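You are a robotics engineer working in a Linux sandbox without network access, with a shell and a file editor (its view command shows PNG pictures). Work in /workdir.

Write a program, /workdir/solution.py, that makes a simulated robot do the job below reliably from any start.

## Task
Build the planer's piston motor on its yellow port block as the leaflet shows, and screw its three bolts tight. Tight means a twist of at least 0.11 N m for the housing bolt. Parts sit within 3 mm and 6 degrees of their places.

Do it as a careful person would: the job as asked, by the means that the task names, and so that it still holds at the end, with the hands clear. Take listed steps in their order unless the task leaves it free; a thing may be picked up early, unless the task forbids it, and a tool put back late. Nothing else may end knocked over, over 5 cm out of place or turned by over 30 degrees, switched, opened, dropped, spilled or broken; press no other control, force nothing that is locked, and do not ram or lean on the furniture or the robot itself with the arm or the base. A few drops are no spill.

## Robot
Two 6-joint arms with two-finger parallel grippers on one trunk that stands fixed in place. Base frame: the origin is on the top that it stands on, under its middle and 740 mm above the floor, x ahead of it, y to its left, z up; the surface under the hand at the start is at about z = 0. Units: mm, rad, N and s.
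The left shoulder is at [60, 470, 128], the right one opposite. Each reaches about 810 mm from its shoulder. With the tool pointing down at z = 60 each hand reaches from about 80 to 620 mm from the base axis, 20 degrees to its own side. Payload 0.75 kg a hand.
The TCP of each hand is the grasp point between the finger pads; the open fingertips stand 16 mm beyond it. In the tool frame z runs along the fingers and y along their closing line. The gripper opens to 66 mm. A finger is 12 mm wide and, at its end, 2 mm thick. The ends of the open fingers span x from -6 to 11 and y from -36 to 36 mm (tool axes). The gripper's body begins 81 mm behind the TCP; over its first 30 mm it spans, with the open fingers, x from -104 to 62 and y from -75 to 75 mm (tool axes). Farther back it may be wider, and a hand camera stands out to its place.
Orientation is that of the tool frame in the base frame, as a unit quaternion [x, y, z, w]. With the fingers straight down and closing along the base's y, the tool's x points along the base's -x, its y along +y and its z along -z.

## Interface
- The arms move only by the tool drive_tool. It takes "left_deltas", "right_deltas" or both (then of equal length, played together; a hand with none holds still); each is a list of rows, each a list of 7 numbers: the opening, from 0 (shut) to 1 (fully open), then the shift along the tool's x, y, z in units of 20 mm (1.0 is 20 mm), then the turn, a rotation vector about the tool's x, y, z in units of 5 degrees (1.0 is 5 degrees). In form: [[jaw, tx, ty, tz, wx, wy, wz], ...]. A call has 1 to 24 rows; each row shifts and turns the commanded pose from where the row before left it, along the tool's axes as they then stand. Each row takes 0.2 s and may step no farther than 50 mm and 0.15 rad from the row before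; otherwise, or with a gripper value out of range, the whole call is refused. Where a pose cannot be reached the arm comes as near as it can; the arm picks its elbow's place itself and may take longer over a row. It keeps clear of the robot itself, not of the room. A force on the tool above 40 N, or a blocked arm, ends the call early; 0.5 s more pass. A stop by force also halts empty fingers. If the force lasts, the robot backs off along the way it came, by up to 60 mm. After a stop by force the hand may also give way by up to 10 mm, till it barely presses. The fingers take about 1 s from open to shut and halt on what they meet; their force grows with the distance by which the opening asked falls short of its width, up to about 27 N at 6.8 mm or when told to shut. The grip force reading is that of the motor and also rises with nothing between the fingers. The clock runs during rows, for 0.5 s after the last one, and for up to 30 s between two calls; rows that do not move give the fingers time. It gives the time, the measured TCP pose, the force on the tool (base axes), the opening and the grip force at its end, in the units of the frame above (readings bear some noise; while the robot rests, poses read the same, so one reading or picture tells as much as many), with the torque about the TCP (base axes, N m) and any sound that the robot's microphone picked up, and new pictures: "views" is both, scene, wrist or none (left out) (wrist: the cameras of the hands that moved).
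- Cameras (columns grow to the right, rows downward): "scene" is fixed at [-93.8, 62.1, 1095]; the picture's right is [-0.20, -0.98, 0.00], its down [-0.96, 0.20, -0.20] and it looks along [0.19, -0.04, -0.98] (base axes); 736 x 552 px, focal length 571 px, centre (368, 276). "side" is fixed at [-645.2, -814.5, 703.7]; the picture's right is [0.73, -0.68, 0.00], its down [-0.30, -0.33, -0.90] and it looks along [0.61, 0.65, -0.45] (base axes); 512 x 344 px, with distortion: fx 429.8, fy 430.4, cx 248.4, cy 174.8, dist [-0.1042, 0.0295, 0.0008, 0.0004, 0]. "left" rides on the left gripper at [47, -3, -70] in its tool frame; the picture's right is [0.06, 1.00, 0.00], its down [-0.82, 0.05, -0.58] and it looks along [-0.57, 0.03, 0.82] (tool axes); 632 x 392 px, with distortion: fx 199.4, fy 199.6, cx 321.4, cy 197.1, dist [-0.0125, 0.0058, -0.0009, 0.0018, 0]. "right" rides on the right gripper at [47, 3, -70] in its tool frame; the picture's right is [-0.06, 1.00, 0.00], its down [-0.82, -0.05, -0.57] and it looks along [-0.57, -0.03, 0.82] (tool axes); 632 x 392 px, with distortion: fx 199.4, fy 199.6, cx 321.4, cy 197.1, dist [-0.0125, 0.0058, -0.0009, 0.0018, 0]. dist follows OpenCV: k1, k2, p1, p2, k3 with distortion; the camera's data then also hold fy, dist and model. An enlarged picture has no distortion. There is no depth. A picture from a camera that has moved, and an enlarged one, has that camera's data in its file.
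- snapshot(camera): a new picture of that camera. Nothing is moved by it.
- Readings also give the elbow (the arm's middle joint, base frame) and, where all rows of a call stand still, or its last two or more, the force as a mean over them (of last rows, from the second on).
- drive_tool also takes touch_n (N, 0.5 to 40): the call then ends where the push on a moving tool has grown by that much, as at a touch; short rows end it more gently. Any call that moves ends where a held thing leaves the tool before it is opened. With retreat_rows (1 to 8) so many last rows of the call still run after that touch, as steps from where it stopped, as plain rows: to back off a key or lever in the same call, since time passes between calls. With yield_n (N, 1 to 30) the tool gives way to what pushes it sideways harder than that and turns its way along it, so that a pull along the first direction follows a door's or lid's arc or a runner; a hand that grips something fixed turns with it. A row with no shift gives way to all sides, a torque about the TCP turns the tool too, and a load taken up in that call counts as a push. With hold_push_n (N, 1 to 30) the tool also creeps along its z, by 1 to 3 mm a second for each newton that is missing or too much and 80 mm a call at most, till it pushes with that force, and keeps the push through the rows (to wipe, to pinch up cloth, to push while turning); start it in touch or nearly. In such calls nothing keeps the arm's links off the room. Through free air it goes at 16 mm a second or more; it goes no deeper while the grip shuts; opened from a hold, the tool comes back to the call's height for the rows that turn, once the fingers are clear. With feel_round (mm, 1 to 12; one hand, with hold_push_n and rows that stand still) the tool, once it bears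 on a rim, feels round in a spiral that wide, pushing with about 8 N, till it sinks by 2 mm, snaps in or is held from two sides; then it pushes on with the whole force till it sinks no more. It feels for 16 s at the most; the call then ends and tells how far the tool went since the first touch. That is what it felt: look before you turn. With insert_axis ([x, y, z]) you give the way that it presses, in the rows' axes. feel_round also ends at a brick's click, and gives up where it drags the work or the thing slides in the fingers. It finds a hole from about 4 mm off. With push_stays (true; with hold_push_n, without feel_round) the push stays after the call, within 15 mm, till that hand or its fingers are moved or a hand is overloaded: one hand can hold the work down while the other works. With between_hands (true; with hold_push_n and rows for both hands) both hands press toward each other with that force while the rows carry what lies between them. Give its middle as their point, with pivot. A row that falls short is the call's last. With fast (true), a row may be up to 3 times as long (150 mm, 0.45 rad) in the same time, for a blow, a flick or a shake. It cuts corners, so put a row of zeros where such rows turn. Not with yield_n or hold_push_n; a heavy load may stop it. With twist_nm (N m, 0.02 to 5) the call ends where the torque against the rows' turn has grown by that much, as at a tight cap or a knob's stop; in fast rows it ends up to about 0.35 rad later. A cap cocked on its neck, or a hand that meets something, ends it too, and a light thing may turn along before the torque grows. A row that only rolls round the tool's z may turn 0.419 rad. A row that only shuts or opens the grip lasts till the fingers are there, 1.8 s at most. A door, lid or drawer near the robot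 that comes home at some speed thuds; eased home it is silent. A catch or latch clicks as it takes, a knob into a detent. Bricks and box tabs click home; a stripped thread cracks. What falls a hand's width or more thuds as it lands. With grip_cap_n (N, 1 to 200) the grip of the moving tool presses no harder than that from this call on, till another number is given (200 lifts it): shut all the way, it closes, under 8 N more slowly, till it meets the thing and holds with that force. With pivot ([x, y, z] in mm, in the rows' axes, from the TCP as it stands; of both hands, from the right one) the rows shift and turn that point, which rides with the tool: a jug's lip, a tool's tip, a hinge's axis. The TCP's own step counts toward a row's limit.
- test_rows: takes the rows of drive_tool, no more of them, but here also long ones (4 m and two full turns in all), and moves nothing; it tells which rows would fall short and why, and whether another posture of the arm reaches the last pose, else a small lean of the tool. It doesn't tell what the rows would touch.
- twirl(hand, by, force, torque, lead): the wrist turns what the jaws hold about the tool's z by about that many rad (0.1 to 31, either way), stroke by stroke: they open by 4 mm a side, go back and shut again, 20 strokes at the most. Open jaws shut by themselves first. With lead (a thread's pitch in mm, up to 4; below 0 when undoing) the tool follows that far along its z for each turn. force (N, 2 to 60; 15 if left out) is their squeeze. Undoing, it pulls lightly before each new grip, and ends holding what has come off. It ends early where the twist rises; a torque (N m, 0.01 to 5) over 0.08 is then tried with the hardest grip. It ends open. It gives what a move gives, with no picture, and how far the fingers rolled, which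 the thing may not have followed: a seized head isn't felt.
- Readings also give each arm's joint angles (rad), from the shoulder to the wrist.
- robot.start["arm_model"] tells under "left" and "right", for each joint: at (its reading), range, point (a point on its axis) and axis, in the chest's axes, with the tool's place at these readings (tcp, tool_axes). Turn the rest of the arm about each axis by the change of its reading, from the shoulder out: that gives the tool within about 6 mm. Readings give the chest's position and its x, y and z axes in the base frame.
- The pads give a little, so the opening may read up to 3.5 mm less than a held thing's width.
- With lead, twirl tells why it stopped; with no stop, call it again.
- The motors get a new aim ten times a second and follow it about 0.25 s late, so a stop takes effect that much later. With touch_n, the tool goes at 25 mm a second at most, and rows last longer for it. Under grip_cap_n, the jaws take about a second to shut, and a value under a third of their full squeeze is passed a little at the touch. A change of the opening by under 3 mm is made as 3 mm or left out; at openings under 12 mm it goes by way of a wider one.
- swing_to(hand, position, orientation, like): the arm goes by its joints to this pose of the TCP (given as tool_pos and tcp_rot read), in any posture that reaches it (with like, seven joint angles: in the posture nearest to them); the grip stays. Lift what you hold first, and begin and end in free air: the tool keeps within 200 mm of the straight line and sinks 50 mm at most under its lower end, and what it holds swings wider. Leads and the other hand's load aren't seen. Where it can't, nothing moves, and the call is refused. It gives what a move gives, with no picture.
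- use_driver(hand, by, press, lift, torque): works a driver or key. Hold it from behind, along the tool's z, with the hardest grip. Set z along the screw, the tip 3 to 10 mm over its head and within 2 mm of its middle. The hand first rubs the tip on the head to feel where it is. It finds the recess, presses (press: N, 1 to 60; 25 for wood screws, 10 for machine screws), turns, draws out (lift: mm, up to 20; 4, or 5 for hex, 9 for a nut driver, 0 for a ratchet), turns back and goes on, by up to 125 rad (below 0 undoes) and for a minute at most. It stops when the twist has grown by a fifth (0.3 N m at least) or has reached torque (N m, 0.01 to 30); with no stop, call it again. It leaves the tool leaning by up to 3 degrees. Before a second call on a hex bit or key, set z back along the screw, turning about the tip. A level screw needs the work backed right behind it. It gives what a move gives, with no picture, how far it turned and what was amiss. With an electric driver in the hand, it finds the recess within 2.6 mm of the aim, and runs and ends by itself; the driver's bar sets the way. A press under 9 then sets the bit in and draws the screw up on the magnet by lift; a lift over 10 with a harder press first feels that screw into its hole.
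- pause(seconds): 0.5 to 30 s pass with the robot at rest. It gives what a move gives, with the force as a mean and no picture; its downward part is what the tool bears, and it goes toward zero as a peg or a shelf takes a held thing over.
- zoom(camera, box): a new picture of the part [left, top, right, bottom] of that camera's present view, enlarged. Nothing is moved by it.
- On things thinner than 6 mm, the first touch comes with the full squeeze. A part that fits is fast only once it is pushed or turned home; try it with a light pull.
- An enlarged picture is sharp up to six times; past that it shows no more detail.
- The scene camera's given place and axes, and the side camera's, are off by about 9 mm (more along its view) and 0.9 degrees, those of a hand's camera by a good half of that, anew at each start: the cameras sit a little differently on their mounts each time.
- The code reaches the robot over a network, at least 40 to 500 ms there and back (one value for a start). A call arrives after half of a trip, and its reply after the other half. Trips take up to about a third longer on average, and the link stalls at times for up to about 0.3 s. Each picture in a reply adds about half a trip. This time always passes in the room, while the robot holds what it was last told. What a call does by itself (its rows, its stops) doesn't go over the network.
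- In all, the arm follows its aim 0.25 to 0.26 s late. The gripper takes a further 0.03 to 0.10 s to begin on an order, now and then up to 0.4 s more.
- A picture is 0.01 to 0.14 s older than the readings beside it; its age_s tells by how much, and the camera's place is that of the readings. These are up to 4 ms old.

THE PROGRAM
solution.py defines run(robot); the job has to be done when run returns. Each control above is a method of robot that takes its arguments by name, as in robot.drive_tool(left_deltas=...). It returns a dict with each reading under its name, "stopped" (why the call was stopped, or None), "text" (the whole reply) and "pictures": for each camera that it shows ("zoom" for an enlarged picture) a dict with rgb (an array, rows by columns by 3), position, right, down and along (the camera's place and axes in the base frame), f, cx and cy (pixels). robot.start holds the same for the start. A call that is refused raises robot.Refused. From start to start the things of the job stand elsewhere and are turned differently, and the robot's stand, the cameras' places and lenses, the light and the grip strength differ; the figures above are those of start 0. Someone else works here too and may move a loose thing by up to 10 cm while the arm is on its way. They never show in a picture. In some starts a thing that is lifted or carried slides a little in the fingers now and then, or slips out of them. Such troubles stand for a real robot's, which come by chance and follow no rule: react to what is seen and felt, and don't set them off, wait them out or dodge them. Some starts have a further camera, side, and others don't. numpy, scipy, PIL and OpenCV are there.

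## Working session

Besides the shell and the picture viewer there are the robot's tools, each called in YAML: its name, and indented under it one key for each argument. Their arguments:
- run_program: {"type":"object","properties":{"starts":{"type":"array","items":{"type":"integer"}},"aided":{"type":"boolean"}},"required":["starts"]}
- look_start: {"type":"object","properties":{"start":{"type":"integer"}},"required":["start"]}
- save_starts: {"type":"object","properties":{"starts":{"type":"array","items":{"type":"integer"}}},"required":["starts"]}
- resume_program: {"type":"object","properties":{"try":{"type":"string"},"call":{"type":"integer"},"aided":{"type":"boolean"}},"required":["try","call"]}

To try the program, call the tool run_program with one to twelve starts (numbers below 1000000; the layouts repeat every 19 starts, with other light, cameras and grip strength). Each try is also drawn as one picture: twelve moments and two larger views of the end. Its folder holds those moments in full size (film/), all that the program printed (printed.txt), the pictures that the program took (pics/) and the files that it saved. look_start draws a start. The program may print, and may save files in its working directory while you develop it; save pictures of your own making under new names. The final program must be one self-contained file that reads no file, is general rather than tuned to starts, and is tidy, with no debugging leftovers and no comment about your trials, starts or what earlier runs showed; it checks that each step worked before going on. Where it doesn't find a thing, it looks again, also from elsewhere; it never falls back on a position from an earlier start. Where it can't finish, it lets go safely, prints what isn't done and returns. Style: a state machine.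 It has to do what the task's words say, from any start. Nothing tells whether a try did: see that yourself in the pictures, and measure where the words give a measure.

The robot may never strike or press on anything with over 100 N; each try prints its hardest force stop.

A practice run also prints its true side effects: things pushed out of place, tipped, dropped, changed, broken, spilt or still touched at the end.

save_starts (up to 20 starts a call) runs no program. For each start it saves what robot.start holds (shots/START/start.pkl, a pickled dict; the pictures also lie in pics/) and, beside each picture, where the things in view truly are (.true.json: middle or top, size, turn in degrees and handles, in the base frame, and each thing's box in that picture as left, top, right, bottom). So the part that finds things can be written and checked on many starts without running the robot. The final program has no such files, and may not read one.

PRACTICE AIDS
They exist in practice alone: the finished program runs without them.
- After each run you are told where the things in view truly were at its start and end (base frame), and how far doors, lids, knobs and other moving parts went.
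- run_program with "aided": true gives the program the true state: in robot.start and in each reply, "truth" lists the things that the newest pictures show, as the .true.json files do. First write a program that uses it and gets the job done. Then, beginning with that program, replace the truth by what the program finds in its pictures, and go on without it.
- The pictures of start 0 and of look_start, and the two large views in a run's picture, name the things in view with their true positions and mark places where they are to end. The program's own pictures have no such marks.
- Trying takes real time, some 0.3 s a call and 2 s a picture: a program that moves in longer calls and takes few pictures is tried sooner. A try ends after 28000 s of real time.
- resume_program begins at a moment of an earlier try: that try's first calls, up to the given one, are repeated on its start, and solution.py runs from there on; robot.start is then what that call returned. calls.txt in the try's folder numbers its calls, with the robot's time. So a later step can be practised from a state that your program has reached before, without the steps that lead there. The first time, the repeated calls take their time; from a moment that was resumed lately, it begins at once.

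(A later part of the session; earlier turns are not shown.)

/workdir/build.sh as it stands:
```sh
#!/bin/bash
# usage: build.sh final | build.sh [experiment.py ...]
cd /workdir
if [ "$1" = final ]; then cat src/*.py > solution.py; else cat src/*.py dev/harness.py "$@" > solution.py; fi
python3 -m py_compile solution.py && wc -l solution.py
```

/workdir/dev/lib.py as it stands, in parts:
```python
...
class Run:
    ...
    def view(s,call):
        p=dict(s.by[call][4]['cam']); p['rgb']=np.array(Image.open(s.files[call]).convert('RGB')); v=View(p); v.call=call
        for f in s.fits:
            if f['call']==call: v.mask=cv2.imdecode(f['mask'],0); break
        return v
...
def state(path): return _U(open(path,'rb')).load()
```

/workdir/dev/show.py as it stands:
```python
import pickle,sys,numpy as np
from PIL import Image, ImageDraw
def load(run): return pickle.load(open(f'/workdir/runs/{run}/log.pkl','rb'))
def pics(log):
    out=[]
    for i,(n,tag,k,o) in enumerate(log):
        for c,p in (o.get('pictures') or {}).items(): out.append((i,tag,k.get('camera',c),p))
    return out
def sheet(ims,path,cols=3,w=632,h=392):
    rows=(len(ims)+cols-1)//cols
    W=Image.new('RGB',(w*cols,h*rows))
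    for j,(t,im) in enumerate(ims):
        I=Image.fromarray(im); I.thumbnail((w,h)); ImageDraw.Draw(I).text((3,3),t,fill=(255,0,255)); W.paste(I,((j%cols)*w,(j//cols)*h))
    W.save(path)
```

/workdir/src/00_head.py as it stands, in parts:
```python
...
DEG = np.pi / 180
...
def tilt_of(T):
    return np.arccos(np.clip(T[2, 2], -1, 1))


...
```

```bash
cd /workdir && cat src/80_job.py; cat dev/harness.py dev/drop.py dev/p2.py dev/ed.py
```

```text
# ------------------------------------------------------------------------------------------ job

class Job(Fitter):
    """The state machine. Each state does one piece of the work, checks it, and gives the next state."""

    def __init__(self, robot):
        super().__init__(robot)
        self.rotor = Thing(ROTOR)
        self.pistons = [Thing(PISTON, self.tray) for _ in TRAY_HOLES]
        self.shaft, self.bolts = Thing(SHAFT, self.stand), [Thing(BOLT, self.stand) for _ in BOLT_HOLES]
        self.plates = [Thing(shape) for shape in (VALVE, RETAINER, THRUST)]
        self.loose = [Thing(shape) for shape in (HOUSING, BARREL, GUIDE)]
        self.steps = self.leaflet()
        self.untightened = self.steps[-len(self.bolts):]
        self.rail = Thing(RAIL)

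    def leaflet(self):
        """The steps in the leaflet's order."""
        block, shaft = self.block, self.shaft
        (valve, retainer, thrust), (housing, barrel, guide) = self.plates, self.loose
        return [
            Step(valve, [Level(block, 59)], Level(block, 48), [block], 0),
            Step(barrel, [Level(block, 59)], Level(block, 53), [block]),
            Step(guide, [Level(barrel, 48)], Level(barrel, 40), [block, barrel], 0),
            Step(retainer, [Level(guide, 14)], Level(barrel, 48), [block, barrel, guide], -7),
            *[Step(piston, [Level(retainer, 4, bore), Level(barrel, 40, bore)], Level(barrel, 7, bore),
                   [block, barrel, retainer], 50) for piston, bore in zip(self.pistons, BORES)],
            Step(shaft, [Level(barrel, 48), Level(barrel, 17.6, tries=TURNS), Level(block, 59)], Level(barrel, 1.3),
                 [block, barrel, self.rotor]),
            Step(thrust, [Level(shaft, 107), Level(shaft, 61.5)], Level(barrel, 56), [block, barrel, shaft], -3),
            Step(housing, [Level(block, 114), Level(block, 89.5), Level(block, 48)], Level(block, 44), [block]),
            *[Step(bolt, [Level(housing, 80, lug)], Level(housing, -2, lug), [block, housing], 83, 3.5)
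              for bolt, lug in zip(self.bolts, LUGS)]]

    @property
    def step(self):
        return (self.steps + self.untightened)[0]

    def floors(self, thing):
        """The heights of what a thing may rest on."""
        return [0, RAIL_TOP] if thing in self.plates else [0, TRAY.height] if thing.shape in RODS else [0]

    def run(self, state):
        while state:
            try:
                state = state()
            except (Trouble, self.robot.Refused, np.linalg.LinAlgError) as trouble:
                print("Trouble:", trouble)
                state = self.after_trouble(state, trouble)

    def after_trouble(self, state, trouble):
        if state in (self.give_up, self.finish):
            return self.report
        self.step.troubles += 1
        if self.step.troubles > 8 or isinstance(trouble, Lost):
            return self.give_up
        self.estimate.loosen(self.arm, np.eye(6) * 0.01 ** 2)
        return state if state in (self.survey, self.measure) else self.recover

    def survey(self):
        """Clears the scene camera's view, and finds the fixtures and the loose parts in it."""
        for arm in self.arms:
            self.park(arm)
        whole = [self.tile(self.scene, BENCH, 25)]
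        tiles = [self.tile(self.scene, area, 40) for area in split(BENCH, 300)]
        for thing in self.fixtures + self.loose[:2] + self.plates + self.loose[2:]:
            large, floor = thing.shape not in GRIPS, RAIL_TOP if thing in self.plates else 0
            self.forget(thing)
            fit, T = self.find_in_scene(whole if large else tiles, thing.shape, floor)
            if fit.support > (0.3 if large else 0.42):
                self.expect(thing, T, 40, turn=0.1)
                self.estimate.update(self.scene, thing, fit)
        return self.measure

    def measure(self):
        """Tunes both hands' cameras on the block, places the racks, and finds what is still missing."""
        self.hunt(self.block)
        for arm in self.arms[::-1]:
            self.tune(self.call_arm(arm.chain.points[0]))
            if arm is self.arms[1]:
                self.read_racks()
        for thing in self.loose + self.plates:
            self.hunt(thing)
        places = np.array([plate.middle[:2] for plate in self.plates])
        dx, dy = np.linalg.svd(places - places.mean(axis=0))[2][0]
        self.expect(self.rail, upright(*places.mean(axis=0), 0, np.arctan2(dy, dx)), 3)
        self.step.troubles = 0
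        return self.fetch

    def hunt(self, thing):
        """Finds a thing with the hands, if the scene camera has not shown it."""
        if thing not in self.things:
            self.seek(thing, self.floors(thing))
            floor = min(self.floors(thing), key=lambda z: abs(z - thing.pose[2, 3]))
            self.expect(thing, upright(*thing.pose[:2, 3], floor, yaw_of(thing.pose)), 10, turn=0.1)

    def tune(self, arm):
        """Finds where a hand's camera sits and how its arm is bent."""
        arm.jaw = 1.0
        for height, turn in ((200, 0), (170, 1.2), (170, -1.2), (150, 0)):
            self.hover(arm, self.block.middle, height, turn)
            if self.calibrate(arm):
                break
        else:
            raise Trouble("the fingers are not seen")
        self.spot(arm, self.block, 50)
        for turn in (0.6, -0.6):
            self.hover(arm, self.block.middle, 145, turn)
            self.spot(arm, self.block, 10)

    def read_racks(self):
        """Places the tray and the stand, and sees from the side at which end of the stand the shaft is."""
        for rack in (self.tray, self.stand):
            self.hunt(rack)
            arm = self.call_arm(rack.middle)
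            for turn in (1, 0):
                self.hover(arm, rack.middle, 190, turn)
                self.spot(arm, rack, 25)
        stand = self.stand
        self.hover(arm, stand.middle, 180, wrap(yaw_of(stand.pose), np.pi) - arm.bearing(stand.middle), 100)
        self.spot(arm, stand, 25)
        view = self.picture(arm, np.r_[stand.corners(), stand.corners() + UP * 80])

        def likeness(T):
            stand.place = T
            for part, hole in zip([self.shaft] + self.bolts + self.pistons, [SHAFT_HOLE] + BOLT_HOLES + TRAY_HOLES):
                self.expect(part, part.rack.pose @ upright(*hole, 4), 0.9, 0.5, 0.02, 0.5 * (part in self.bolts) + 0.01)
            return sum(self.match(arm, view, part).merit for part in (self.shaft, self.bolts[-1]))
        likeness(max([stand.pose, stand.pose @ upright(yaw=np.pi)], key=likeness))
        for bolt in self.bolts:
            self.observe(arm, view, bolt)

    def fetch(self):
        """Takes the next part: a bolt by its flats, a plate on the rail from beside the rail."""
        step, part = self.step, self.step.part
        headings = np.arange(0, 360, 15) * DEG
        if part.shape is BOLT:
            headings = yaw_of(part.pose) + np.arange(30, 360, 60) * DEG
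        elif part in self.plates and abs(part.pose[2, 3] - RAIL_TOP) < 6:
            headings = yaw_of(self.rail.pose) + np.array([0, np.pi])
        arm = self.call_arm(part.middle)
        self.grasp(arm, part, headings)
        step.origin, step.pickup = part.pose, arm.tool()
        self.look(arm, [])
        if part.shape in RODS and is_fallen(part.pose):
            self.dangle(arm)
            return self.hang
        arm.move(raised(arm.tool(), 40), pace=8, free=False)
        return self.fit

    def hang(self):
        """Brings a rod that was taken from the side in line with the fingers."""
        for lean in (10, 15, 25, 35, 45):
            if abs(slant_of(self.arm.grip)) > 15 * DEG:
                self.straighten(self.arm, lean * DEG)
        if abs(slant_of(self.arm.grip)) > 60 * DEG:
            raise Trouble("the %s does not swing upright" % self.step.part.shape.name)
        return self.fit

    def fit(self):
        """Sets the held part in its place, or in that of a like part where the hand has more room."""
        step, options = self.step, []
        for other in self.steps:
            if other.part.shape is step.part.shape and all(cost > 50 for cost, _, _ in options):
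                options.append((*self.best_turn(other), other))
        _, turn, other = min(options, key=lambda option: option[0])
        step.gates, step.seat, other.gates, other.seat = other.gates, other.seat, step.gates, step.seat
        self.arm.grip = self.arm.grip @ upright(yaw=turn)
        self.insert(step)
        if step.part is self.shaft:
            self.square_up(step, self.rotor)
        self.let_go(self.arm, upright(*step.seat.position(), yaw_of(step.part.pose)))
        return self.check

    def check(self):
        """Makes sure that the part sits where it belongs."""
        step, part, retainer = self.step, self.step.part, self.plates[1]
        self.spot(self.arm, part, 20, step.marks)
        if not self.is_seated(step):
            raise Trouble("the %s is not seated" % part.shape.name)
        if part is retainer:
            turn = yaw_of(part.pose) - yaw_of(step.place())
            part.place = part.place @ upright(yaw=wrap(turn, RETAINER.period) - turn)
        if part.shape is PISTON and self.steps[1].part is self.shaft:
            self.forget(retainer, *self.pistons)
            self.expect(self.rotor, retainer.pose, 0.5, 0.5)
        self.steps.pop(0).troubles = 0
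        return self.fetch if self.steps else self.tighten

    def tighten(self):
        """Screws the next bolt down until it bears the twist with its head on the housing."""
        step, arm = self.step, self.arm
        bolt, arm.jaw = step.part, 23 / OPENING
        self.travel(arm, self.on_head(bolt, 18))
        if not any(self.stroke(step) for _ in range(12)):
            raise Trouble("a bolt does not get tight")
        self.spot(arm, bolt, 10, step.marks)
        if self.height(step, step.gates[0]) > -86.5:
            raise Trouble("a bolt sticks before its head is down")
        self.untightened.pop(0)
        return self.tighten if self.untightened else self.finish

    def recover(self):
        """Draws the hand back, and goes on from what it still holds."""
        step, arm, part = self.step, self.arm, self.step.part
        if arm.holds():
            engaged = distance_across(part.pose[:3, 3], step.seat.position()) < 30
            arm.move(raised(arm.tool(), max(10, engaged * (20 - self.height(step, step.gates[0])))), pace=8, free=False)
            return self.hang if part.shape in RODS and abs(slant_of(arm.grip)) > 25 * DEG else self.fit
        if arm.load:
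            shift = (part.middle - apply(step.origin, part.shape.middle)) * [1, 1, 0]
            arm.load = None
            self.expect(part, pose(shift) @ step.origin, 3)
        arm.set_jaw(GRIPS[part.shape][1] + 10)
        arm.move(raised(arm.tool(), self.headroom(arm, arm.tool()) - arm.tool()[2, 3] + 5), pace=12, free=False)
        if self.steps:
            return self.find
        self.expect(part, part.pose, 1, 2, 0.01, 0.5)
        return self.tighten

    def find(self):
        """Looks for the part again. A fallen one then waits until the like ones are fitted and out of its way."""
        step, part = self.step, self.step.part
        guesses = [part.pose]
        if step.origin is not None and distance_across(step.origin[:3, 3], part.pose[:3, 3]) > 5:
            guesses.append(step.origin)
        self.seek(part, self.floors(part), guesses)
        if distance_across(part.middle, step.seat.position()) < 15:
            self.spot(self.arm, part, 20, step.marks)
            if self.is_seated(step):
                return self.check
        if is_fallen(part.pose):
            self.steps.insert(sum(other.part.shape is part.shape for other in self.steps) - 1, self.steps.pop(0))
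        return self.fetch

    def give_up(self):
        """Sets a held part down where it came from."""
        step, arm = self.step, self.arm
        if arm.holds():
            self.travel(arm, raised(step.pickup, 45))
            arm.move(step.pickup, pace=5, free=False)
            self.let_go(arm, step.origin)
        return self.finish

    def finish(self):
        self.park(self.arm)
        return self.report

    def report(self):
        if self.steps:
            print("Not fitted:", ", ".join(step.part.shape.name for step in self.steps))
        if self.untightened:
            print("Bolts not tight:", len(self.untightened))
        else:
            print("The motor is built and its bolts are tight.")


def run(robot):
    cv2.setNumThreads(1)
    job = Job(robot)
    job.run(job.survey)


# ======================= DEV HARNESS
import pickle, time, os, sys, io, traceback
np.set_printoptions(linewidth=200, suppress=True, precision=2)
CAP=[3000]; LOG=[]; FITS=[]; CALL=[0]; T0=time.time()
_note=open('notes.txt','a',buffering=1)
def note(*a): print('[%d]'%CALL[0],*a,file=_note)
TR={}
def log_truth(tr):
    for t in (tr['things'] if isinstance(tr,dict) else tr):
        k=t.get('name'); v=[t.get(a) for a in('centre','yaw','tilt')]
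        key=(k,str(v))
        if key not in TR: TR[key]=1; note('     truth',k,v)
class Rec:
    def __init__(s, robot): s.r=robot; s.start=robot.start; s.Refused=robot.Refused; s.tag=''; s.last=robot.start
    def __getattr__(s,n):
        f=getattr(s.r,n)
        def g(**k):
            CALL[0]+=1
            if n=='test_rows': return f(**k)
            if time.time()-T0>CAP[0]: raise TimeoutError('dev cap')
            o=f(**k)
            for c,p in (o.get('pictures') or {}).items(): p['call']=CALL[0]
            r={a:b for a,b in o.items() if a not in('pictures',)}
            if n=='zoom': r['cam']={a:b for a,b in o['pictures']['zoom'].items() if a!='rgb'}
            else:
                s.last=o
                if n in('drive_tool','swing_to') and not o.get('stopped'): r.pop('text',None)
            if o.get('stopped'): note(n,'STOPPED',o.get('stopped'))
            if o.get('truth'): log_truth(o['truth'])
            for a in o:
                if 'sound' in a or 'heard' in a: note('SOUND',a,o[a])
            LOG.append((CALL[0],n,s.tag,k,r))
            return o
        return g
_vi=View.__init__
def _view_init(self,p): _vi(self,p); self.call=p.get('call',0)
View.__init__=_view_init
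_locate=locate
def locate(view,shape,prior,doubt,others=(),**k):
    t=time.process_time(); f=_locate(view,shape,prior,doubt,others,**k); d=twist_between(prior,f.T)
    R=prior[:3,:3]
    FITS.append(dict(call=view.call,shape=shape.name,prior=prior,doubt=doubt,others=[(s.name,T) for s,T in others],T=f.T,support=f.support,merit=f.merit,mask=cv2.imencode('.png',view.mask)[1]))
    note('   fit %-16s f%4d sup %.2f mer %.2f d'%(shape.name,view.f,f.support,f.merit),d[:3]@R,np.degrees(d[3:]@R),'chi %.1f cpu %.2f'%(np.sqrt(d@np.linalg.solve(doubt,d)),time.process_time()-t))
    return f
class _P(pickle.Pickler):
    def persistent_id(s,o):
        if isinstance(o,Rec): return ('robot',0)
        if isinstance(o,Shape): return ('shape',o.name)
        if isinstance(o,type) and globals().get(o.__name__) is o: return ('class',o.__name__)
        if isinstance(o,np.ndarray) and o.ndim==3 and o.size>100000: return ('none',0)
def checkpoint(obj,name):
    with open('state_%04d_%s.pkl'%(CALL[0],name),'wb') as f: _P(f).dump(obj)
    if name.startswith('check'): dump()
def restore(path,robot):
    class U(pickle.Unpickler):
        def persistent_load(s,i):
            if i[0]=='robot': return robot
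            if i[0]=='none': return None
            if i[0]=='class': return globals()[i[1]]
            return [v for v in globals().values() if isinstance(v,Shape) and v.name==i[1]][0]
    CALL[0]=int(os.path.basename(path).split('_')[1])
    return U(open(path,'rb')).load()
def dump():
    pickle.dump((LOG,FITS),open('log.pkl','wb'))
def run(robot):
    cv2.setNumThreads(1)
    rob=Rec(robot)
    try: dev_main(rob)
    except Exception: traceback.print_exc(limit=-4,file=sys.stdout); note(traceback.format_exc())
    finally: dump(); print('calls',CALL[0],'wall %.0f cpu %.0f'%(time.time()-T0,time.process_time()))
_follow=Arm.follow
def follow(self,path,free=True):
    q0=self.joints; _follow(self,path,free); J=self.chain.forward(self.joints)[1]; e=self.joints-path[-1]
    note('  mv',self.name[0],'n',len(path),'dq',np.round(1000*(path[-1]-q0)).astype(int),'mm',np.round(J[:3]@e,1),'tcp',np.round(self.tool()[:3,3],1),'' if free else 'contact')
Arm.follow=follow
START=int(os.getcwd().split('start')[-1].split('_')[0])
def _state(name):
    f=getattr(Job,name)
    def g(self):
        left=self.steps+self.untightened; st=left[0] if left else None
        note('STATE',name,st and st.part.shape.name,len(self.steps),'t=%.0f'%self.robot.last['time'])
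        try: r=f(self)
        except Exception as e:
            note('TROUBLE',name,st and st.part.shape.name,len(self.steps),repr(e)[:200]); self.next='recover'; checkpoint(self,'trouble%d'%len(self.steps)); dump(); raise
        finally:
            if name=='check':
                e=twist_between(st.place(),st.part.pose); note('PLACED',st.part.shape.name,e[:3],e[3:]/DEG)
        if name=='fetch': note('GRASPED',st.part.shape.name,self.arm.width,self.arm.grip[:3,3],rotvec(self.arm.grip[:3,:3]@DOWN)/DEG)
        if name in('survey','measure'):
            for t in self.things: note('   at',t.shape.name,t.pose[:3,3],'%.1f'%(yaw_of(t.pose)/DEG))
        if name in('check','measure','tighten','fetch'): self.next=r.__name__; checkpoint(self,'%s%d'%(name,len(self.steps)))
        return r
    g.__name__=name; setattr(Job,name,g)
for _n in 'survey measure fetch hang fit check tighten recover find give_up finish'.split(): _state(_n)
_height=Fitter.height
def _h(self,step,level):
    h=_height(self,step,level); c=sys._getframe(1).f_code.co_name
    if c in('enter','insert','sink','tighten') and (CALL[0],id(level))!=getattr(self,'_l',0): note(' h',c,'z%.0f'%level.position()[2],step.part.pose[:3,3]-level.position(),'F',self.robot.last[self.arm.name+'_force']); self._l=(CALL[0],id(level))
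    return h
Fitter.height=_h
_cg=Sight.check_grip
def _cg2(self,arm,view):
    g=arm.grip; _cg(self,arm,view); d=twist_between(g,arm.grip)
    if np.abs(d[:3]).max()>1.5 or np.abs(d[3:]).max()>0.03: note('SLID',arm.load.shape.name,d[:3],d[3:]/DEG)
Sight.check_grip=_cg2
_roll=Arm.roll
def _roll2(self,a,p,**k):
    r=_roll(self,a,p,**k); note(' roll %.2f'%a,'q %.2f'%self.joints[5],'twist',self.twist,'w',self.width,'STOP' if r else ''); return r
Arm.roll=_roll2
_confirm=Hands.confirm
def _confirm2(self,thing,guess):
    r=_confirm(self,thing,guess); note('CONFIRM',thing.shape.name,r,apply(guess,thing.shape.middle),'%.0f'%(tilt_of(guess)/DEG),'->',thing.middle,'%.0f'%(tilt_of(thing.pose)/DEG)); return r
Hands.confirm=_confirm2
_comb=Hands.comb
def _comb2(self,thing,area,floors,turn):
    r=_comb(self,thing,area,floors,turn); note('COMB',np.round(area),turn,[np.round(apply(T,thing.shape.middle)).tolist() for T in r]); return r
Hands.comb=_comb2
_cs=Sight.check_swing
def _cs2(self,arm,pivot):
    _cs(self,arm,pivot); p=arm.load; note('SWUNG',p.shape.name,'tilt %.0f slant %.0f'%(tilt_of(p.pose)/DEG,slant_of(arm.grip)/DEG),p.middle,'w',arm.width,'pivot',apply(inv(arm.grip),pivot))
Sight.check_swing=_cs2
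_bh=Hands.best_hold
def _bh2(self,arm,thing,headings):
    c=CALL[0]; h,cost=_bh(self,arm,thing,headings); note('HOLD',thing.shape.name,'cost %.0f crowd %.0f'%(cost,self.crowding(h.tool(),h.opening,thing)),'head %.0f lean %.0f'%(h.heading/DEG,h.lean/DEG),h.tool()[:3,3],'tests',CALL[0]-c); return h,cost
Hands.best_hold=_bh2
def resume(rob,run,name):
    import glob
    job=restore(sorted(glob.glob('/workdir/runs/%s/state_*_%s.pkl'%(run,name)))[0],rob); return job
def dev_main(rob):
    job=Job(rob); job.run(job.survey)
# ---- rehearsal: open the fingers in the carry, to practise the recovery
RNG=np.random.default_rng(START*7+SALT); DONE=set(); ARMED=[None]; SINCE=[None]
def wants(job,part):
    kind=PLAN[START%len(PLAN)]; n=part.shape.name.split()[-1]
    return id(part) not in DONE and RNG.random()<kind.get(n,0)
_insert=Fitter.insert
def insert(self,step):
    w=wants(self,step.part); DONE.add(id(step.part)); arm=self.arm
    if w and step.part.shape in RODS and RNG.random()<0.55:
        d=ring(RNG.uniform(5,14),1,RNG.uniform(0,6.28))[0]; arm.move(pose((*d,0))@arm.tool(),free=False)
        arm.set_jaw(arm.held_width+10); arm.set_jaw(0); note('DROPPED',step.part.shape.name,'row lift',arm.tool()[:3,3]); raise Trouble('rehearsed drop')
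    if w: ARMED[0]=step.part
    _insert(self,step)
Fitter.insert=insert
_play=Arm.play
def play(self,rows,aim,**o):
    if ARMED[0] is not None and self.load is ARMED[0] and len(rows)>6:
        ARMED[0]=None; k=int(RNG.integers(1,max(2,int(0.7*(len(rows)-4)))))
        w=min(1.0,(self.held_width+8)/OPENING)
        _play(self,rows[:k]+[[w,*r[1:]] for r in rows[k:k+2]],aim); self.jaw=0.0
        _play(self,[[0.0,0,0,0,0,0,0]],aim); self.aim=self.joints; self.settle()
        note('DROPPED',self.load.shape.name,'row',k,'of',len(rows),self.tool()[:3,3]); return 'rehearsed drop'
    return _play(self,rows,aim,**o)
Arm.play=play
_after=Job.after_trouble
def after_trouble(self,state,trouble):
    r=_after(self,state,trouble)
    return self.give_up if r==self.recover and self.step.troubles>4 else r
Job.after_trouble=after_trouble
_comb3=Hands.comb; NC=[0]
def comb(self,*a):
    NC[0]+=1
    if NC[0]>7: NC[0]=0; raise Lost('dev: search cut')
    return _comb3(self,*a)
Hands.comb=comb
_seek=Hands.seek
def seek(self,*a): NC[0]=0; return _seek(self,*a)
Hands.seek=seek
_give_up=Job.give_up
def give_up(self):
    note('FAILED',self.step.part.shape.name,len(self.steps))
    _give_up(self)
    if self.steps and self.step.part.shape in(PISTON,BOLT):
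        st=self.steps.pop(0); self.forget(st.part); self.arm.load=None
        if st in self.untightened: self.untightened.remove(st)
        if st.part.shape is PISTON and self.steps[0].part is self.shaft: self.forget(self.plates[1],*self.pistons); self.expect(self.rotor,self.plates[1].pose,0.5,0.5)
        if self.steps: return self.fetch
    return self.finish
give_up.__name__='give_up'; Job.give_up=give_up
_check=Job.check
def check(self):
    r=_check(self)
    return self.finish if self.steps and self.steps[0].part.shape.name.split()[-1]==PLAN[START%len(PLAN)].get('stop') else r
check.__name__='check'; Job.check=check
def dev_main(rob):
    job=Job(rob)
    if NOTIGHT: job.tighten=job.finish
    job.run(job.survey)
SALT=3; NOTIGHT=True; CAP[0]=2100
PLAN=[dict(piston=0.6,shaft=1,bolt=1,stop='none'),dict(piston=0.25,shaft=1,bolt=1,valve=1,plate=1,guide=1,retainer=1,stop='none')]
def sub(path,a,b):
    s=open(path).read(); assert s.count(a)==1,(path,a,s.count(a)); open(path,'w').write(s.replace(a,b))
def between(path,a,b,new):
    s=open(path).read(); i=s.index(a); j=s.index(b,i); open(path,'w').write(s[:i]+new+s[j:])
HD,SHP,P,V,FI,ES,A,S,H,F,J=['/workdir/src/%s.py'%n for n in '00_head 10_shapes 15_parts 20_vision 25_fingers 30_estimate 40_arm 50_sight 60_hands 70_fitting 80_job'.split()]
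```

```bash
cd /workdir && cp -r src dev/src_035 && ./build.sh final && awk 'length>120' src/*.py | wc -l
```

```text
1909 solution.py
7
```

run_program:
  starts: [36,37]

```text
start 36: the program ran to its end; ended at 2151 s after 1113 calls; force stops 0; side effects: none; picture: runs/036_start36/film.png
truly, at the start (base frame, mm): valve plate middle [75.0, 145.0, 16.0], turned -70.0 degrees; cylinder barrel middle [170.0, 165.0, 24.0], turned -102.0 degrees; ball guide middle [315.0, 119.0, 7.0], turned -58.0 degrees; piston retainer middle [76.0, 248.0, 15.0], turned -90.0 degrees; motor piston middle [59.0, -169.0, 29.0], turned -90.0 degrees; motor piston middle [59.0, -215.0, 29.0], turned -90.0 degrees; motor piston middle [59.0, -261.0, 29.0], turned -90.0 degrees; motor piston middle [105.0, -169.0, 29.0], turned -90.0 degrees; motor piston middle [105.0, -215.0, 29.0], turned -90.0 degrees; motor piston middle [105.0, -261.0, 29.0], turned -90.0 degrees; motor piston middle [151.0, -169.0, 29.0], turned -90.0 degrees; motor piston middle [151.0, -215.0, 29.0], turned -90.0 degrees; motor piston middle [151.0, -261.0, 29.0], turned -90.0 degrees; drive shaft middle [250.0, -166.0, 58.0], turned -90.0 degrees; thrust plate middle [75.0, 325.0, 16.0], turned -90.0 degrees; motor housing middle [283.0, 311.0, 49.0], turned -60.0 degrees
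truly, at the end (base frame, mm): valve plate middle [210.0, 0.0, 51.0], turned -90.0 degrees; cylinder barrel middle [210.0, 0.0, 77.0], turned -90.0 degrees; ball guide middle [210.0, 0.0, 100.0], turned -40.0 degrees; piston retainer middle [210.0, 0.0, 103.0], turned -90.0 degrees; motor piston middle [214.0, 21.0, 85.0], turned -109.0 degrees; motor piston middle [227.0, 13.0, 85.0], turned -108.0 degrees; motor piston middle [231.0, 0.0, 85.0], turned -106.0 degrees; motor piston middle [190.0, -7.0, 85.0], turned -94.0 degrees; motor piston middle [190.0, 7.0, 85.0], turned -96.0 degrees; motor piston middle [199.0, 19.0, 85.0], turned -94.0 degrees; motor piston middle [227.0, -14.0, 85.0], turned -103.0 degrees; motor piston middle [214.0, -22.0, 85.0], turned -75.0 degrees; motor piston middle [200.0, -19.0, 85.0], turned -77.0 degrees; drive shaft middle [210.0, 0.0, 108.0], turned -89.0 degrees; thrust plate middle [210.0, -1.0, 112.0], turned -59.0 degrees; motor housing middle [218.0, 0.0, 93.0], turned -91.0 degrees
The motor is built and its bolts are tight.

start 37: the program ran to its end; ended at 1804 s after 1041 calls; force stops 0; side effects: none; picture: runs/036_start37/film.png
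truly, at the start (base frame, mm): valve plate middle [75.0, 145.0, 16.0], turned -70.0 degrees; cylinder barrel middle [186.0, 161.0, 24.0], turned -104.0 degrees; ball guide middle [335.0, 138.0, 7.0], turned -67.0 degrees; piston retainer middle [75.0, 235.0, 15.0], turned -90.0 degrees; motor piston middle [59.0, -169.0, 29.0], turned -90.0 degrees; motor piston middle [59.0, -215.0, 29.0], turned -90.0 degrees; motor piston middle [59.0, -261.0, 29.0], turned -90.0 degrees; motor piston middle [105.0, -169.0, 29.0], turned -90.0 degrees; motor piston middle [105.0, -215.0, 29.0], turned -90.0 degrees; motor piston middle [105.0, -261.0, 29.0], turned -90.0 degrees; motor piston middle [151.0, -169.0, 29.0], turned -90.0 degrees; motor piston middle [151.0, -215.0, 29.0], turned -90.0 degrees; motor piston middle [151.0, -261.0, 29.0], turned -90.0 degrees; drive shaft middle [250.0, -166.0, 58.0], turned -90.0 degrees; thrust plate middle [75.0, 325.0, 16.0], turned -90.0 degrees; motor housing middle [253.0, 295.0, 49.0], turned -43.0 degrees
truly, at the end (base frame, mm): valve plate middle [210.0, 0.0, 51.0], turned -90.0 degrees; cylinder barrel middle [210.0, 0.0, 77.0], turned -50.0 degrees; ball guide middle [209.0, 0.0, 100.0], turned -9.0 degrees; piston retainer middle [210.0, 0.0, 103.0], turned -51.0 degrees; motor piston middle [199.0, 18.0, 85.0], turned -72.0 degrees; motor piston middle [213.0, 21.0, 85.0], turned -66.0 degrees; motor piston middle [226.0, 13.0, 85.0], turned -61.0 degrees; motor piston middle [199.0, -19.0, 85.0], turned -64.0 degrees; motor piston middle [189.0, -7.0, 85.0], turned -59.0 degrees; motor piston middle [189.0, 7.0, 85.0], turned -55.0 degrees; motor piston middle [232.0, -1.0, 85.0], turned -56.0 degrees; motor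 piston middle [226.0, -15.0, 85.0], turned -76.0 degrees; motor piston middle [213.0, -22.0, 85.0], turned -26.0 degrees; drive shaft middle [210.0, 0.0, 108.0], turned -48.0 degrees; thrust plate middle [210.0, 0.0, 112.0], turned -60.0 degrees; motor housing middle [219.0, 0.0, 93.0], turned -89.0 degrees
The motor is built and its bolts are tight.
```

View /workdir/runs/036_start36/film.png

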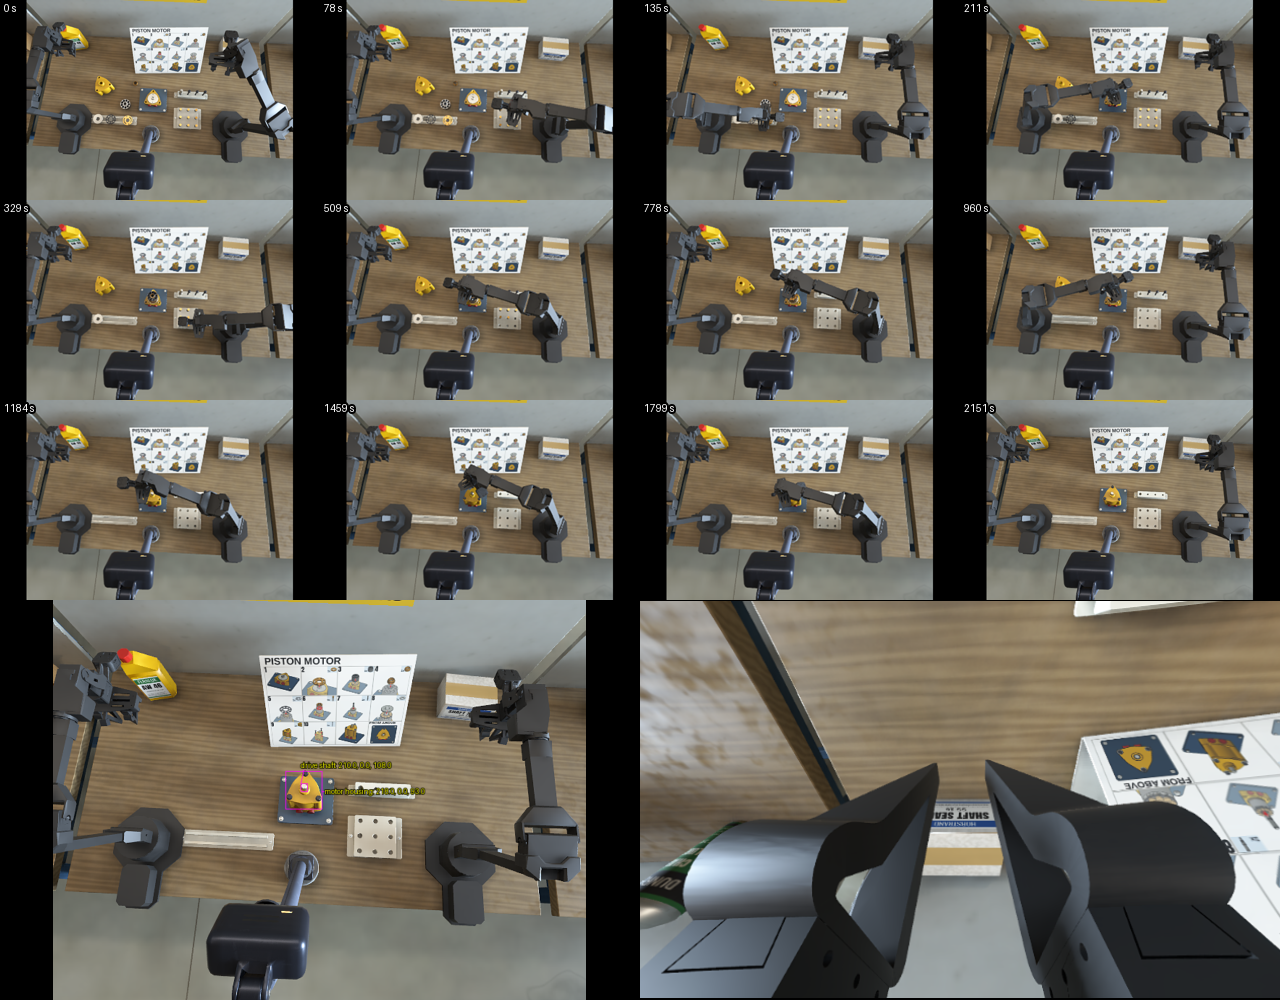

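```bash
cd /workdir; ls runs/036_start36 | head; cat runs/036_start36/printed.txt; ls runs/036_start36/film; tail -5 runs/036_start36/calls.txt | cut -c1-300
```

```text
calls.txt
film
film.png
pics
printed.txt
solution.py
The motor is built and its bolts are tight.
00_0s.png
01_78s.png
02_135s.png
03_211s.png
04_329s.png
05_509s.png
06_778s.png
07_960s.png
08_1184s.png
09_1459s.png
10_1799s.png
11_2151s.png
1109 2141.9 s swing_to
1110 2142.2 s zoom
1111 2144.0 s swing_to
1112 2149.7 s drive_tool
1113 2150.6 s drive_tool
```

```bash
cd /workdir && cat dev/lib.py | head -70; grep -nE "STATE|TROUBLE|COMB|CONFIRM|DROPPED|FAILED" runs/031_start0/notes.txt | awk -F'[][]' '$2>=480 && $2<=600' | cut -c1-200; cat dev/d1.py
```

```text
import glob,sys,pickle,json,os,time
sys.path.insert(0,'/workdir/dev')
for _f in sorted(glob.glob('/workdir/src/*.py')): exec(compile(open(_f).read(),_f,'exec'))
from show import load,pics,sheet
from PIL import Image
np.set_printoptions(linewidth=200,suppress=True,precision=2)
SH={v.name:v for v in list(globals().values()) if isinstance(v,Shape)}
class Run:
    def __init__(s,name):
        s.dir=glob.glob('/workdir/runs/'+name)[0]; s.log,s.fits=pickle.load(open(s.dir+'/log.pkl','rb')); s.by={e[0]:e for e in s.log}
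        z=s.zooms(); f=sorted(glob.glob(s.dir+'/pics/*_zoom.png'),key=lambda n:int(os.path.basename(n).split('_')[0])); s.files=dict(zip(z,f[-len(z):]))
    def zooms(s): return [e[0] for e in s.log if e[1]=='zoom']
    def view(s,call):
        p=dict(s.by[call][4]['cam']); p['rgb']=np.array(Image.open(s.files[call]).convert('RGB')); v=View(p); v.call=call
        for f in s.fits:
            if f['call']==call: v.mask=cv2.imdecode(f['mask'],0); break
        return v
    def draw(s,call,k=1.5,prior=False,crop=None):
        v=s.view(call); im=cv2.resize(v.rgb,None,fx=k,fy=k,interpolation=cv2.INTER_CUBIC); t=str(call)
        for f in s.fits:
            if f['call']==call and f['shape'] in SH:
                oth=[(SH[n],T) for n,T in f['others'] if n in SH]
                if prior: overlay(v,SH[f['shape']],f['prior'],oth,k,(255,0,0),im)
                overlay(v,SH[f['shape']],f['T'],oth,k,(0,255,0),im); t+=' %s %.2f'%(f['shape'].split()[-1],f['support'])
        return t,im
def overlay(view,shape,T,others=(),k=2,color=(0,255,0),im=None):
    if im is None: im=cv2.resize(view.rgb,None,fx=k,fy=k,interpolation=cv2.INTER_CUBIC)
    p,t=visible_edges(view,shape,T,others)
    for u,v in np.round((view.project(p)+.5)*k-.5).astype(int): im[v,u]=color
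    return im
def crop_to(im,view,shape,T,k=2,pad=20):
    p,t=visible_edges(view,shape,T); q=(view.project(p)+.5)*k
    a=np.maximum(q.min(0)-pad,0).astype(int); b=(q.max(0)+pad).astype(int)
    return im[a[1]:b[1],a[0]:b[0]]
def rectify(v,T,w,z0,z1,k=8,gain=1.0):
    """view resampled on the plane through the part's axis that faces the camera, with a mm grid"""
    eye=inv(T)[:3,3]; d=eye[:2]/np.hypot(*eye[:2]); side=np.array([-d[1],d[0],0])
    xs=np.arange(-w,w,1/k); zs=np.arange(z1,z0,-1/k); P=xs[None,:,None]*side+zs[:,None,None]*UP
    im=v.sample(v.rgb,v.project(apply(T,P))); im=(255*(im/255.)**(1/gain)).astype('u1')
    for z in range(int(z0)+1,int(z1)):
        y=int((z1-z)*k); im[y,:(16 if z%5==0 else 6)]=(255,0,0); im[y,-(16 if z%5==0 else 6):]=(255,0,0)
        if z%5==0:
            im[y,::4]=(255,0,0); cv2.putText(im,str(z),(17,y+4),0,.4,(255,0,255))
    for x in range(-int(w)+1,int(w)):
        u=int((x+w)*k); im[::(4 if x%5==0 else 10**9),u]=(0,255,0)
        for z in range(int(z0)//10*10+10,int(z1),10): y=int((z1-z)*k); im[max(y-3,0):y+3,u]=(0,255,0)
    return im,np.hypot(*eye[:2]),eye[2]
def samples(runs,shape,least=0.2,cam=None,minf=0):
    out=[]
    for name in runs:
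        r=Run(name)
        for f in r.fits:
            c=r.by[f['call']][3]['camera']
            if f['shape']==shape and f['support']>least and c!='scene' and r.by[f['call']][4]['cam']['f']>minf:
                out.append([r.view(f['call']),f['T'].copy(),[(SH[n],T) for n,T in f['others'] if n in SH],name[:3]+name[9:]+':%d'%f['call'],f['prior']])
    return out
def bundle(make,p0,S,sigmas=(4,3,2,2,1.4,1.4,1,1,.8,.8),sp=1.5,pose_sd=(10,10,10,.05,.05,.05),use_prior=False):
    names=list(p0); th=np.array([p0[k] for k in names],float); t0=th.copy(); n=len(th)
    for sigma in sigmas:
        sh=make(**dict(zip(names,th))); alt=[make(**dict(zip(names,th+1e-4*np.eye(n)[i]))) for i in range(n)]
        N=n+6*len(S); A=np.zeros((N,N)); b=np.zeros(N); A[:n,:n]=np.eye(n)/sp**2; b[:n]=(t0-th)/sp**2; sup=[]
        for k,s in enumerate(S):
            v,T,oth=s[:3]; eye=inv(T)[:3,3]; P,Tn=sh.contours(eye); pts=apply(T,P); keep=np.flatnonzero((pts[:,2]>10)&v.shows(v.project(pts)))
            for (sc,pl),sl in [(o,-1.0) for o in oth]+[((sh,T),0.12)]:
                bk=inv(pl); keep=keep[~sc.hides(apply(bk,pts[keep]),bk[:3,3],sl)]
            pts=pts[keep]; an,no=v.normals(pts,Tn[keep]@T[:3,:3].T); off,st=v.crossings(an,no,int(2.5*sigma+2))
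            vo=st*np.exp(-.5*(off/sigma)**2); tot=vo.sum(1); pull=(vo*off).sum(1)/(tot+1e-9); w=tot/(tot+.25)/(6*sigma**2); sup.append(vo.max(1).mean())
            J=pixel_jacobian(v,pts,no,T[:3,3]); D=np.zeros((len(keep),n))
            for i,a in enumerate(alt):
                Q=list(a.contours(eye))[0]
880:[480] COMB [  61. -171.  261.   29.] 0 [[106.0, -63.0, 6.0], [86.0, -44.0, 7.0]]
891:[488] CONFIRM piston True [105.62 -62.64   6.27] 85 -> [106.13 -62.49   6.39] 90
892:[488] STATE fetch piston 14 t=925
909:[501] STATE fit piston 14 t=947
912:[504] DROPPED piston row 8 of 21 [ 180.87 -126.82  186.27]
913:[504] TROUBLE fit piston 14 Trouble('rehearsed drop')
914:[504] STATE recover piston 14 t=953
916:[506] STATE find piston 14 t=956
927:[514] CONFIRM piston False [ 180.57 -128.     28.32] 0 -> [ 180.57 -128.     28.32] 0
938:[522] CONFIRM piston False [ 157.54 -260.41   28.32] 0 -> [ 157.54 -260.41   28.32] 0
953:[526] COMB [  81. -228.  281.  -28.] 0 [[224.0, -188.0, 7.0]]
969:[539] CONFIRM piston False [ 224.19 -188.5     6.63] 84 -> [ 226.5  -188.79    5.5 ] 87
984:[544] COMB [  81. -228.  281.  -28.] -1.3 [[226.0, -188.0, 7.0]]
1000:[557] CONFIRM piston False [ 225.8  -188.01    6.9 ] 91 -> [ 225.44 -186.79    7.19] 90
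1015:[561] COMB [ 137. -240.  293.  -80.] 0 []
1029:[565] COMB [ -20. -240.  137.  -80.] 0 []
1045:[573] COMB [137. -80. 293.  80.] 0 [[169.0, 1.0, 17.0]]
1056:[581] CONFIRM piston False [169.01   1.43  17.15] 90 -> [169.01   1.43  17.15] 90
1070:[585] COMB [-20. -80. 137.  80.] 0 [[12.0, -40.0, 7.0], [12.0, -40.0, 6.0]]
1082:[597] CONFIRM piston False [ 12.12 -39.53   7.07] 91 -> [ 12.12 -39.53   7.07] 91
from lib import *
r=Run(sys.argv[1]); k=float(sys.argv[2])
ims=[r.draw(int(c),k) if not c.startswith('r') else (c,cv2.resize(r.view(int(c[1:])).rgb,None,fx=k,fy=k,interpolation=cv2.INTER_CUBIC)) for c in sys.argv[3:]]
sheet(ims,'/workdir/pics/c1.png',2 if len(ims)>1 else 1,int(632*k),int(392*k))
```

```bash
cd /workdir/dev && tail -25 lib.py | cut -c1-220; cat > h1.py <<'E'
from lib import *
r=Run('031_start0'); job=state('/workdir/runs/031_start0/state_0504_trouble14.pkl')
for t in job.things: print(t.shape.name,t.middle,'%.0f'%(tilt_of(t.pose)/DEG))
ims=[]
for c in (526,544):
    v=r.view(c); im=v.rgb.copy(); im[v.mask>0]=im[v.mask>0]//2+np.array([100,0,0],'u1'); ims.append((str(c),im))
sheet(ims,'/workdir/pics/c1.png',2,632,392)
E
python3 h1.py; sed -n 939,953p ../runs/031_start0/notes.txt | cut -c1-170
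```

```text
            v,T,oth=s[:3]; eye=inv(T)[:3,3]; P,Tn=sh.contours(eye); pts=apply(T,P); keep=np.flatnonzero((pts[:,2]>10)&v.shows(v.project(pts)))
            for (sc,pl),sl in [(o,-1.0) for o in oth]+[((sh,T),0.12)]:
                bk=inv(pl); keep=keep[~sc.hides(apply(bk,pts[keep]),bk[:3,3],sl)]
            pts=pts[keep]; an,no=v.normals(pts,Tn[keep]@T[:3,:3].T); off,st=v.crossings(an,no,int(2.5*sigma+2))
            vo=st*np.exp(-.5*(off/sigma)**2); tot=vo.sum(1); pull=(vo*off).sum(1)/(tot+1e-9); w=tot/(tot+.25)/(6*sigma**2); sup.append(vo.max(1).mean())
            J=pixel_jacobian(v,pts,no,T[:3,3]); D=np.zeros((len(keep),n))
            for i,a in enumerate(alt):
                Q=list(a.contours(eye))[0]
                if len(Q)==len(P): D[:,i]=(J[:,:3]*((Q-P)[keep]@T[:3,:3].T)).sum(1)/1e-4
            idx=np.r_[np.arange(n),n+6*k+np.arange(6)]; M=np.c_[D,J]
            A[np.ix_(idx,idx)]+=M.T@(M*w[:,None]); b[idx]+=M.T@(w*pull)
            K=np.linalg.inv(spread(T,pose_sd)); A[np.ix_(idx[n:],idx[n:])]+=K
            if use_prior: b[idx[n:]]+=K@twist_between(T,s[4])
        d=np.linalg.solve(A,b)*1.3; th=th+d[:n]
        for k,s in enumerate(S): s[1]=moved(s[1],d[n+6*k:n+6*k+6])
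    sd=np.sqrt(np.diag(np.linalg.inv(A))[:n]); print(' '.join('%s=%.2f(%.2f)'%x for x in zip(names,th,sd))); print(' support',np.array(sup))
    return make(**dict(zip(names,th))),dict(zip(names,th))
def show_fits(sh,S,path='/workdir/pics/c1.png',cols=3,w=632,h=392,k=2):
    sheet([(s[3],crop_to(overlay(s[0],sh,s[1],s[2],k),s[0],sh,s[1],k)) for s in S],path,cols,w,h)
class _U(pickle.Unpickler):
    def persistent_load(s,i):
        if i[0] in('robot','none'): return None
        if i[0]=='class': return globals()[i[1]]
        return SH[i[1]]
def state(path): return _U(open(path,'rb')).load()
port block [214.92   1.43  29.83] 0
piston tray [ 110.67 -214.17    9.14] 0
bolt stand [ 254.95 -233.79   17.88] 0
motor housing [203.87 320.73  49.  ] 0
cylinder barrel [214.32   1.81  77.76] 0
valve plate [214.63   1.68  51.17] 0
piston retainer [213.83   2.12 103.52] 0
thrust plate [ 76.61 326.48  15.46] 0
ball guide [213.93   1.55 100.27] 1
drive shaft [ 258.15 -166.73   57.72] 0
housing bolt [ 257.08 -211.32   53.92] 0
housing bolt [ 257.22 -257.65   53.84] 0
housing bolt [ 257.27 -303.99   53.7 ] 0
piston [ 180.57 -128.    152.41] 1
piston [ 157.93 -214.18   28.57] 0
piston [ 158.24 -168.18   28.52] 0
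plate rail [ 82.09 237.96   6.5 ] 0
piston [ 241.51 -118.84    7.43] 90
piston [230.58  15.86  84.24] 0
piston [  13.21 -155.6     5.66] 89
piston [ 101.78 -247.61   24.14] 97
piston [ 120.41 -227.65   23.99] 89
piston [106.17 -62.53   6.38] 90
[524]   mv r n 12 dq [  -21   334  -602     3   251 -1012] mm [0.3 0.6 0.5] tcp [ 169.2 -160.5  235.5] 
[525]    fit port block       f 196 sup 0.59 mer 0.59 d [-0.98 -0.34 -0.56] [-0.14 -0.13  0.16] chi 0.9 cpu 0.18
[525]    fit piston tray      f 196 sup 0.81 mer 0.81 d [-0.12 -0.34  0.98] [ 0.01  0.02 -0.04] chi 0.8 cpu 0.04
[525]    fit bolt stand       f 196 sup 0.80 mer 0.80 d [ 0.01 -0.05  0.72] [-0.03  0.04  0.02] chi 0.9 cpu 0.04
[526]    fit piston           f 354 sup 0.49 mer 0.48 d [ 1.29 -0.64 -0.81] [-0.29 -2.53 41.84] chi 1.6 cpu 0.12
[526]    fit piston           f 354 sup 0.46 mer 0.45 d [ 0.6  -1.22 -0.73] [-1.79 -2.45 40.68] chi 1.6 cpu 0.11
[526]    fit piston           f 354 sup 0.14 mer 0.13 d [ 2.79 -0.53  1.69] [-1.27 -6.31 -6.26] chi 1.3 cpu 0.10
[526]    fit piston           f 354 sup 0.13 mer 0.13 d [-2.33  0.02  2.59] [ 1.11  5.31 -2.2 ] chi 1.3 cpu 0.10
[526]    fit piston           f 354 sup 0.18 mer 0.16 d [-1.78  0.52  0.84] [ 10.75   5.23 -18.46] chi 2.5 cpu 0.10
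[526]    fit piston           f 354 sup 0.13 mer 0.13 d [-1.13  0.49 -1.94] [0.85 2.59 3.76] chi 0.8 cpu 0.11
[526]    fit piston           f 354 sup 0.58 mer 0.57 d [ 2.14 -1.39 -0.9 ] [ -1.29  -4.24 -40.97] chi 1.7 cpu 0.08
[526]    fit piston           f 354 sup 0.49 mer 0.40 d [ 1.05  0.1  13.48] [ 1.79  0.91 42.04] chi 4.8 cpu 0.09
[526]    fit piston           f 354 sup 0.14 mer 0.13 d [ 1.52 -2.7  -0.66] [ -3.32  -3.63 -22.06] chi 1.2 cpu 0.09
[526]    fit piston           f 354 sup 0.13 mer 0.13 d [-0.82  0.6   0.02] [0.68 2.04 2.49] chi 0.4 cpu 0.08
[526] COMB [  81. -228.  281.  -28.] 0 [[224.0, -188.0, 7.0]]
```

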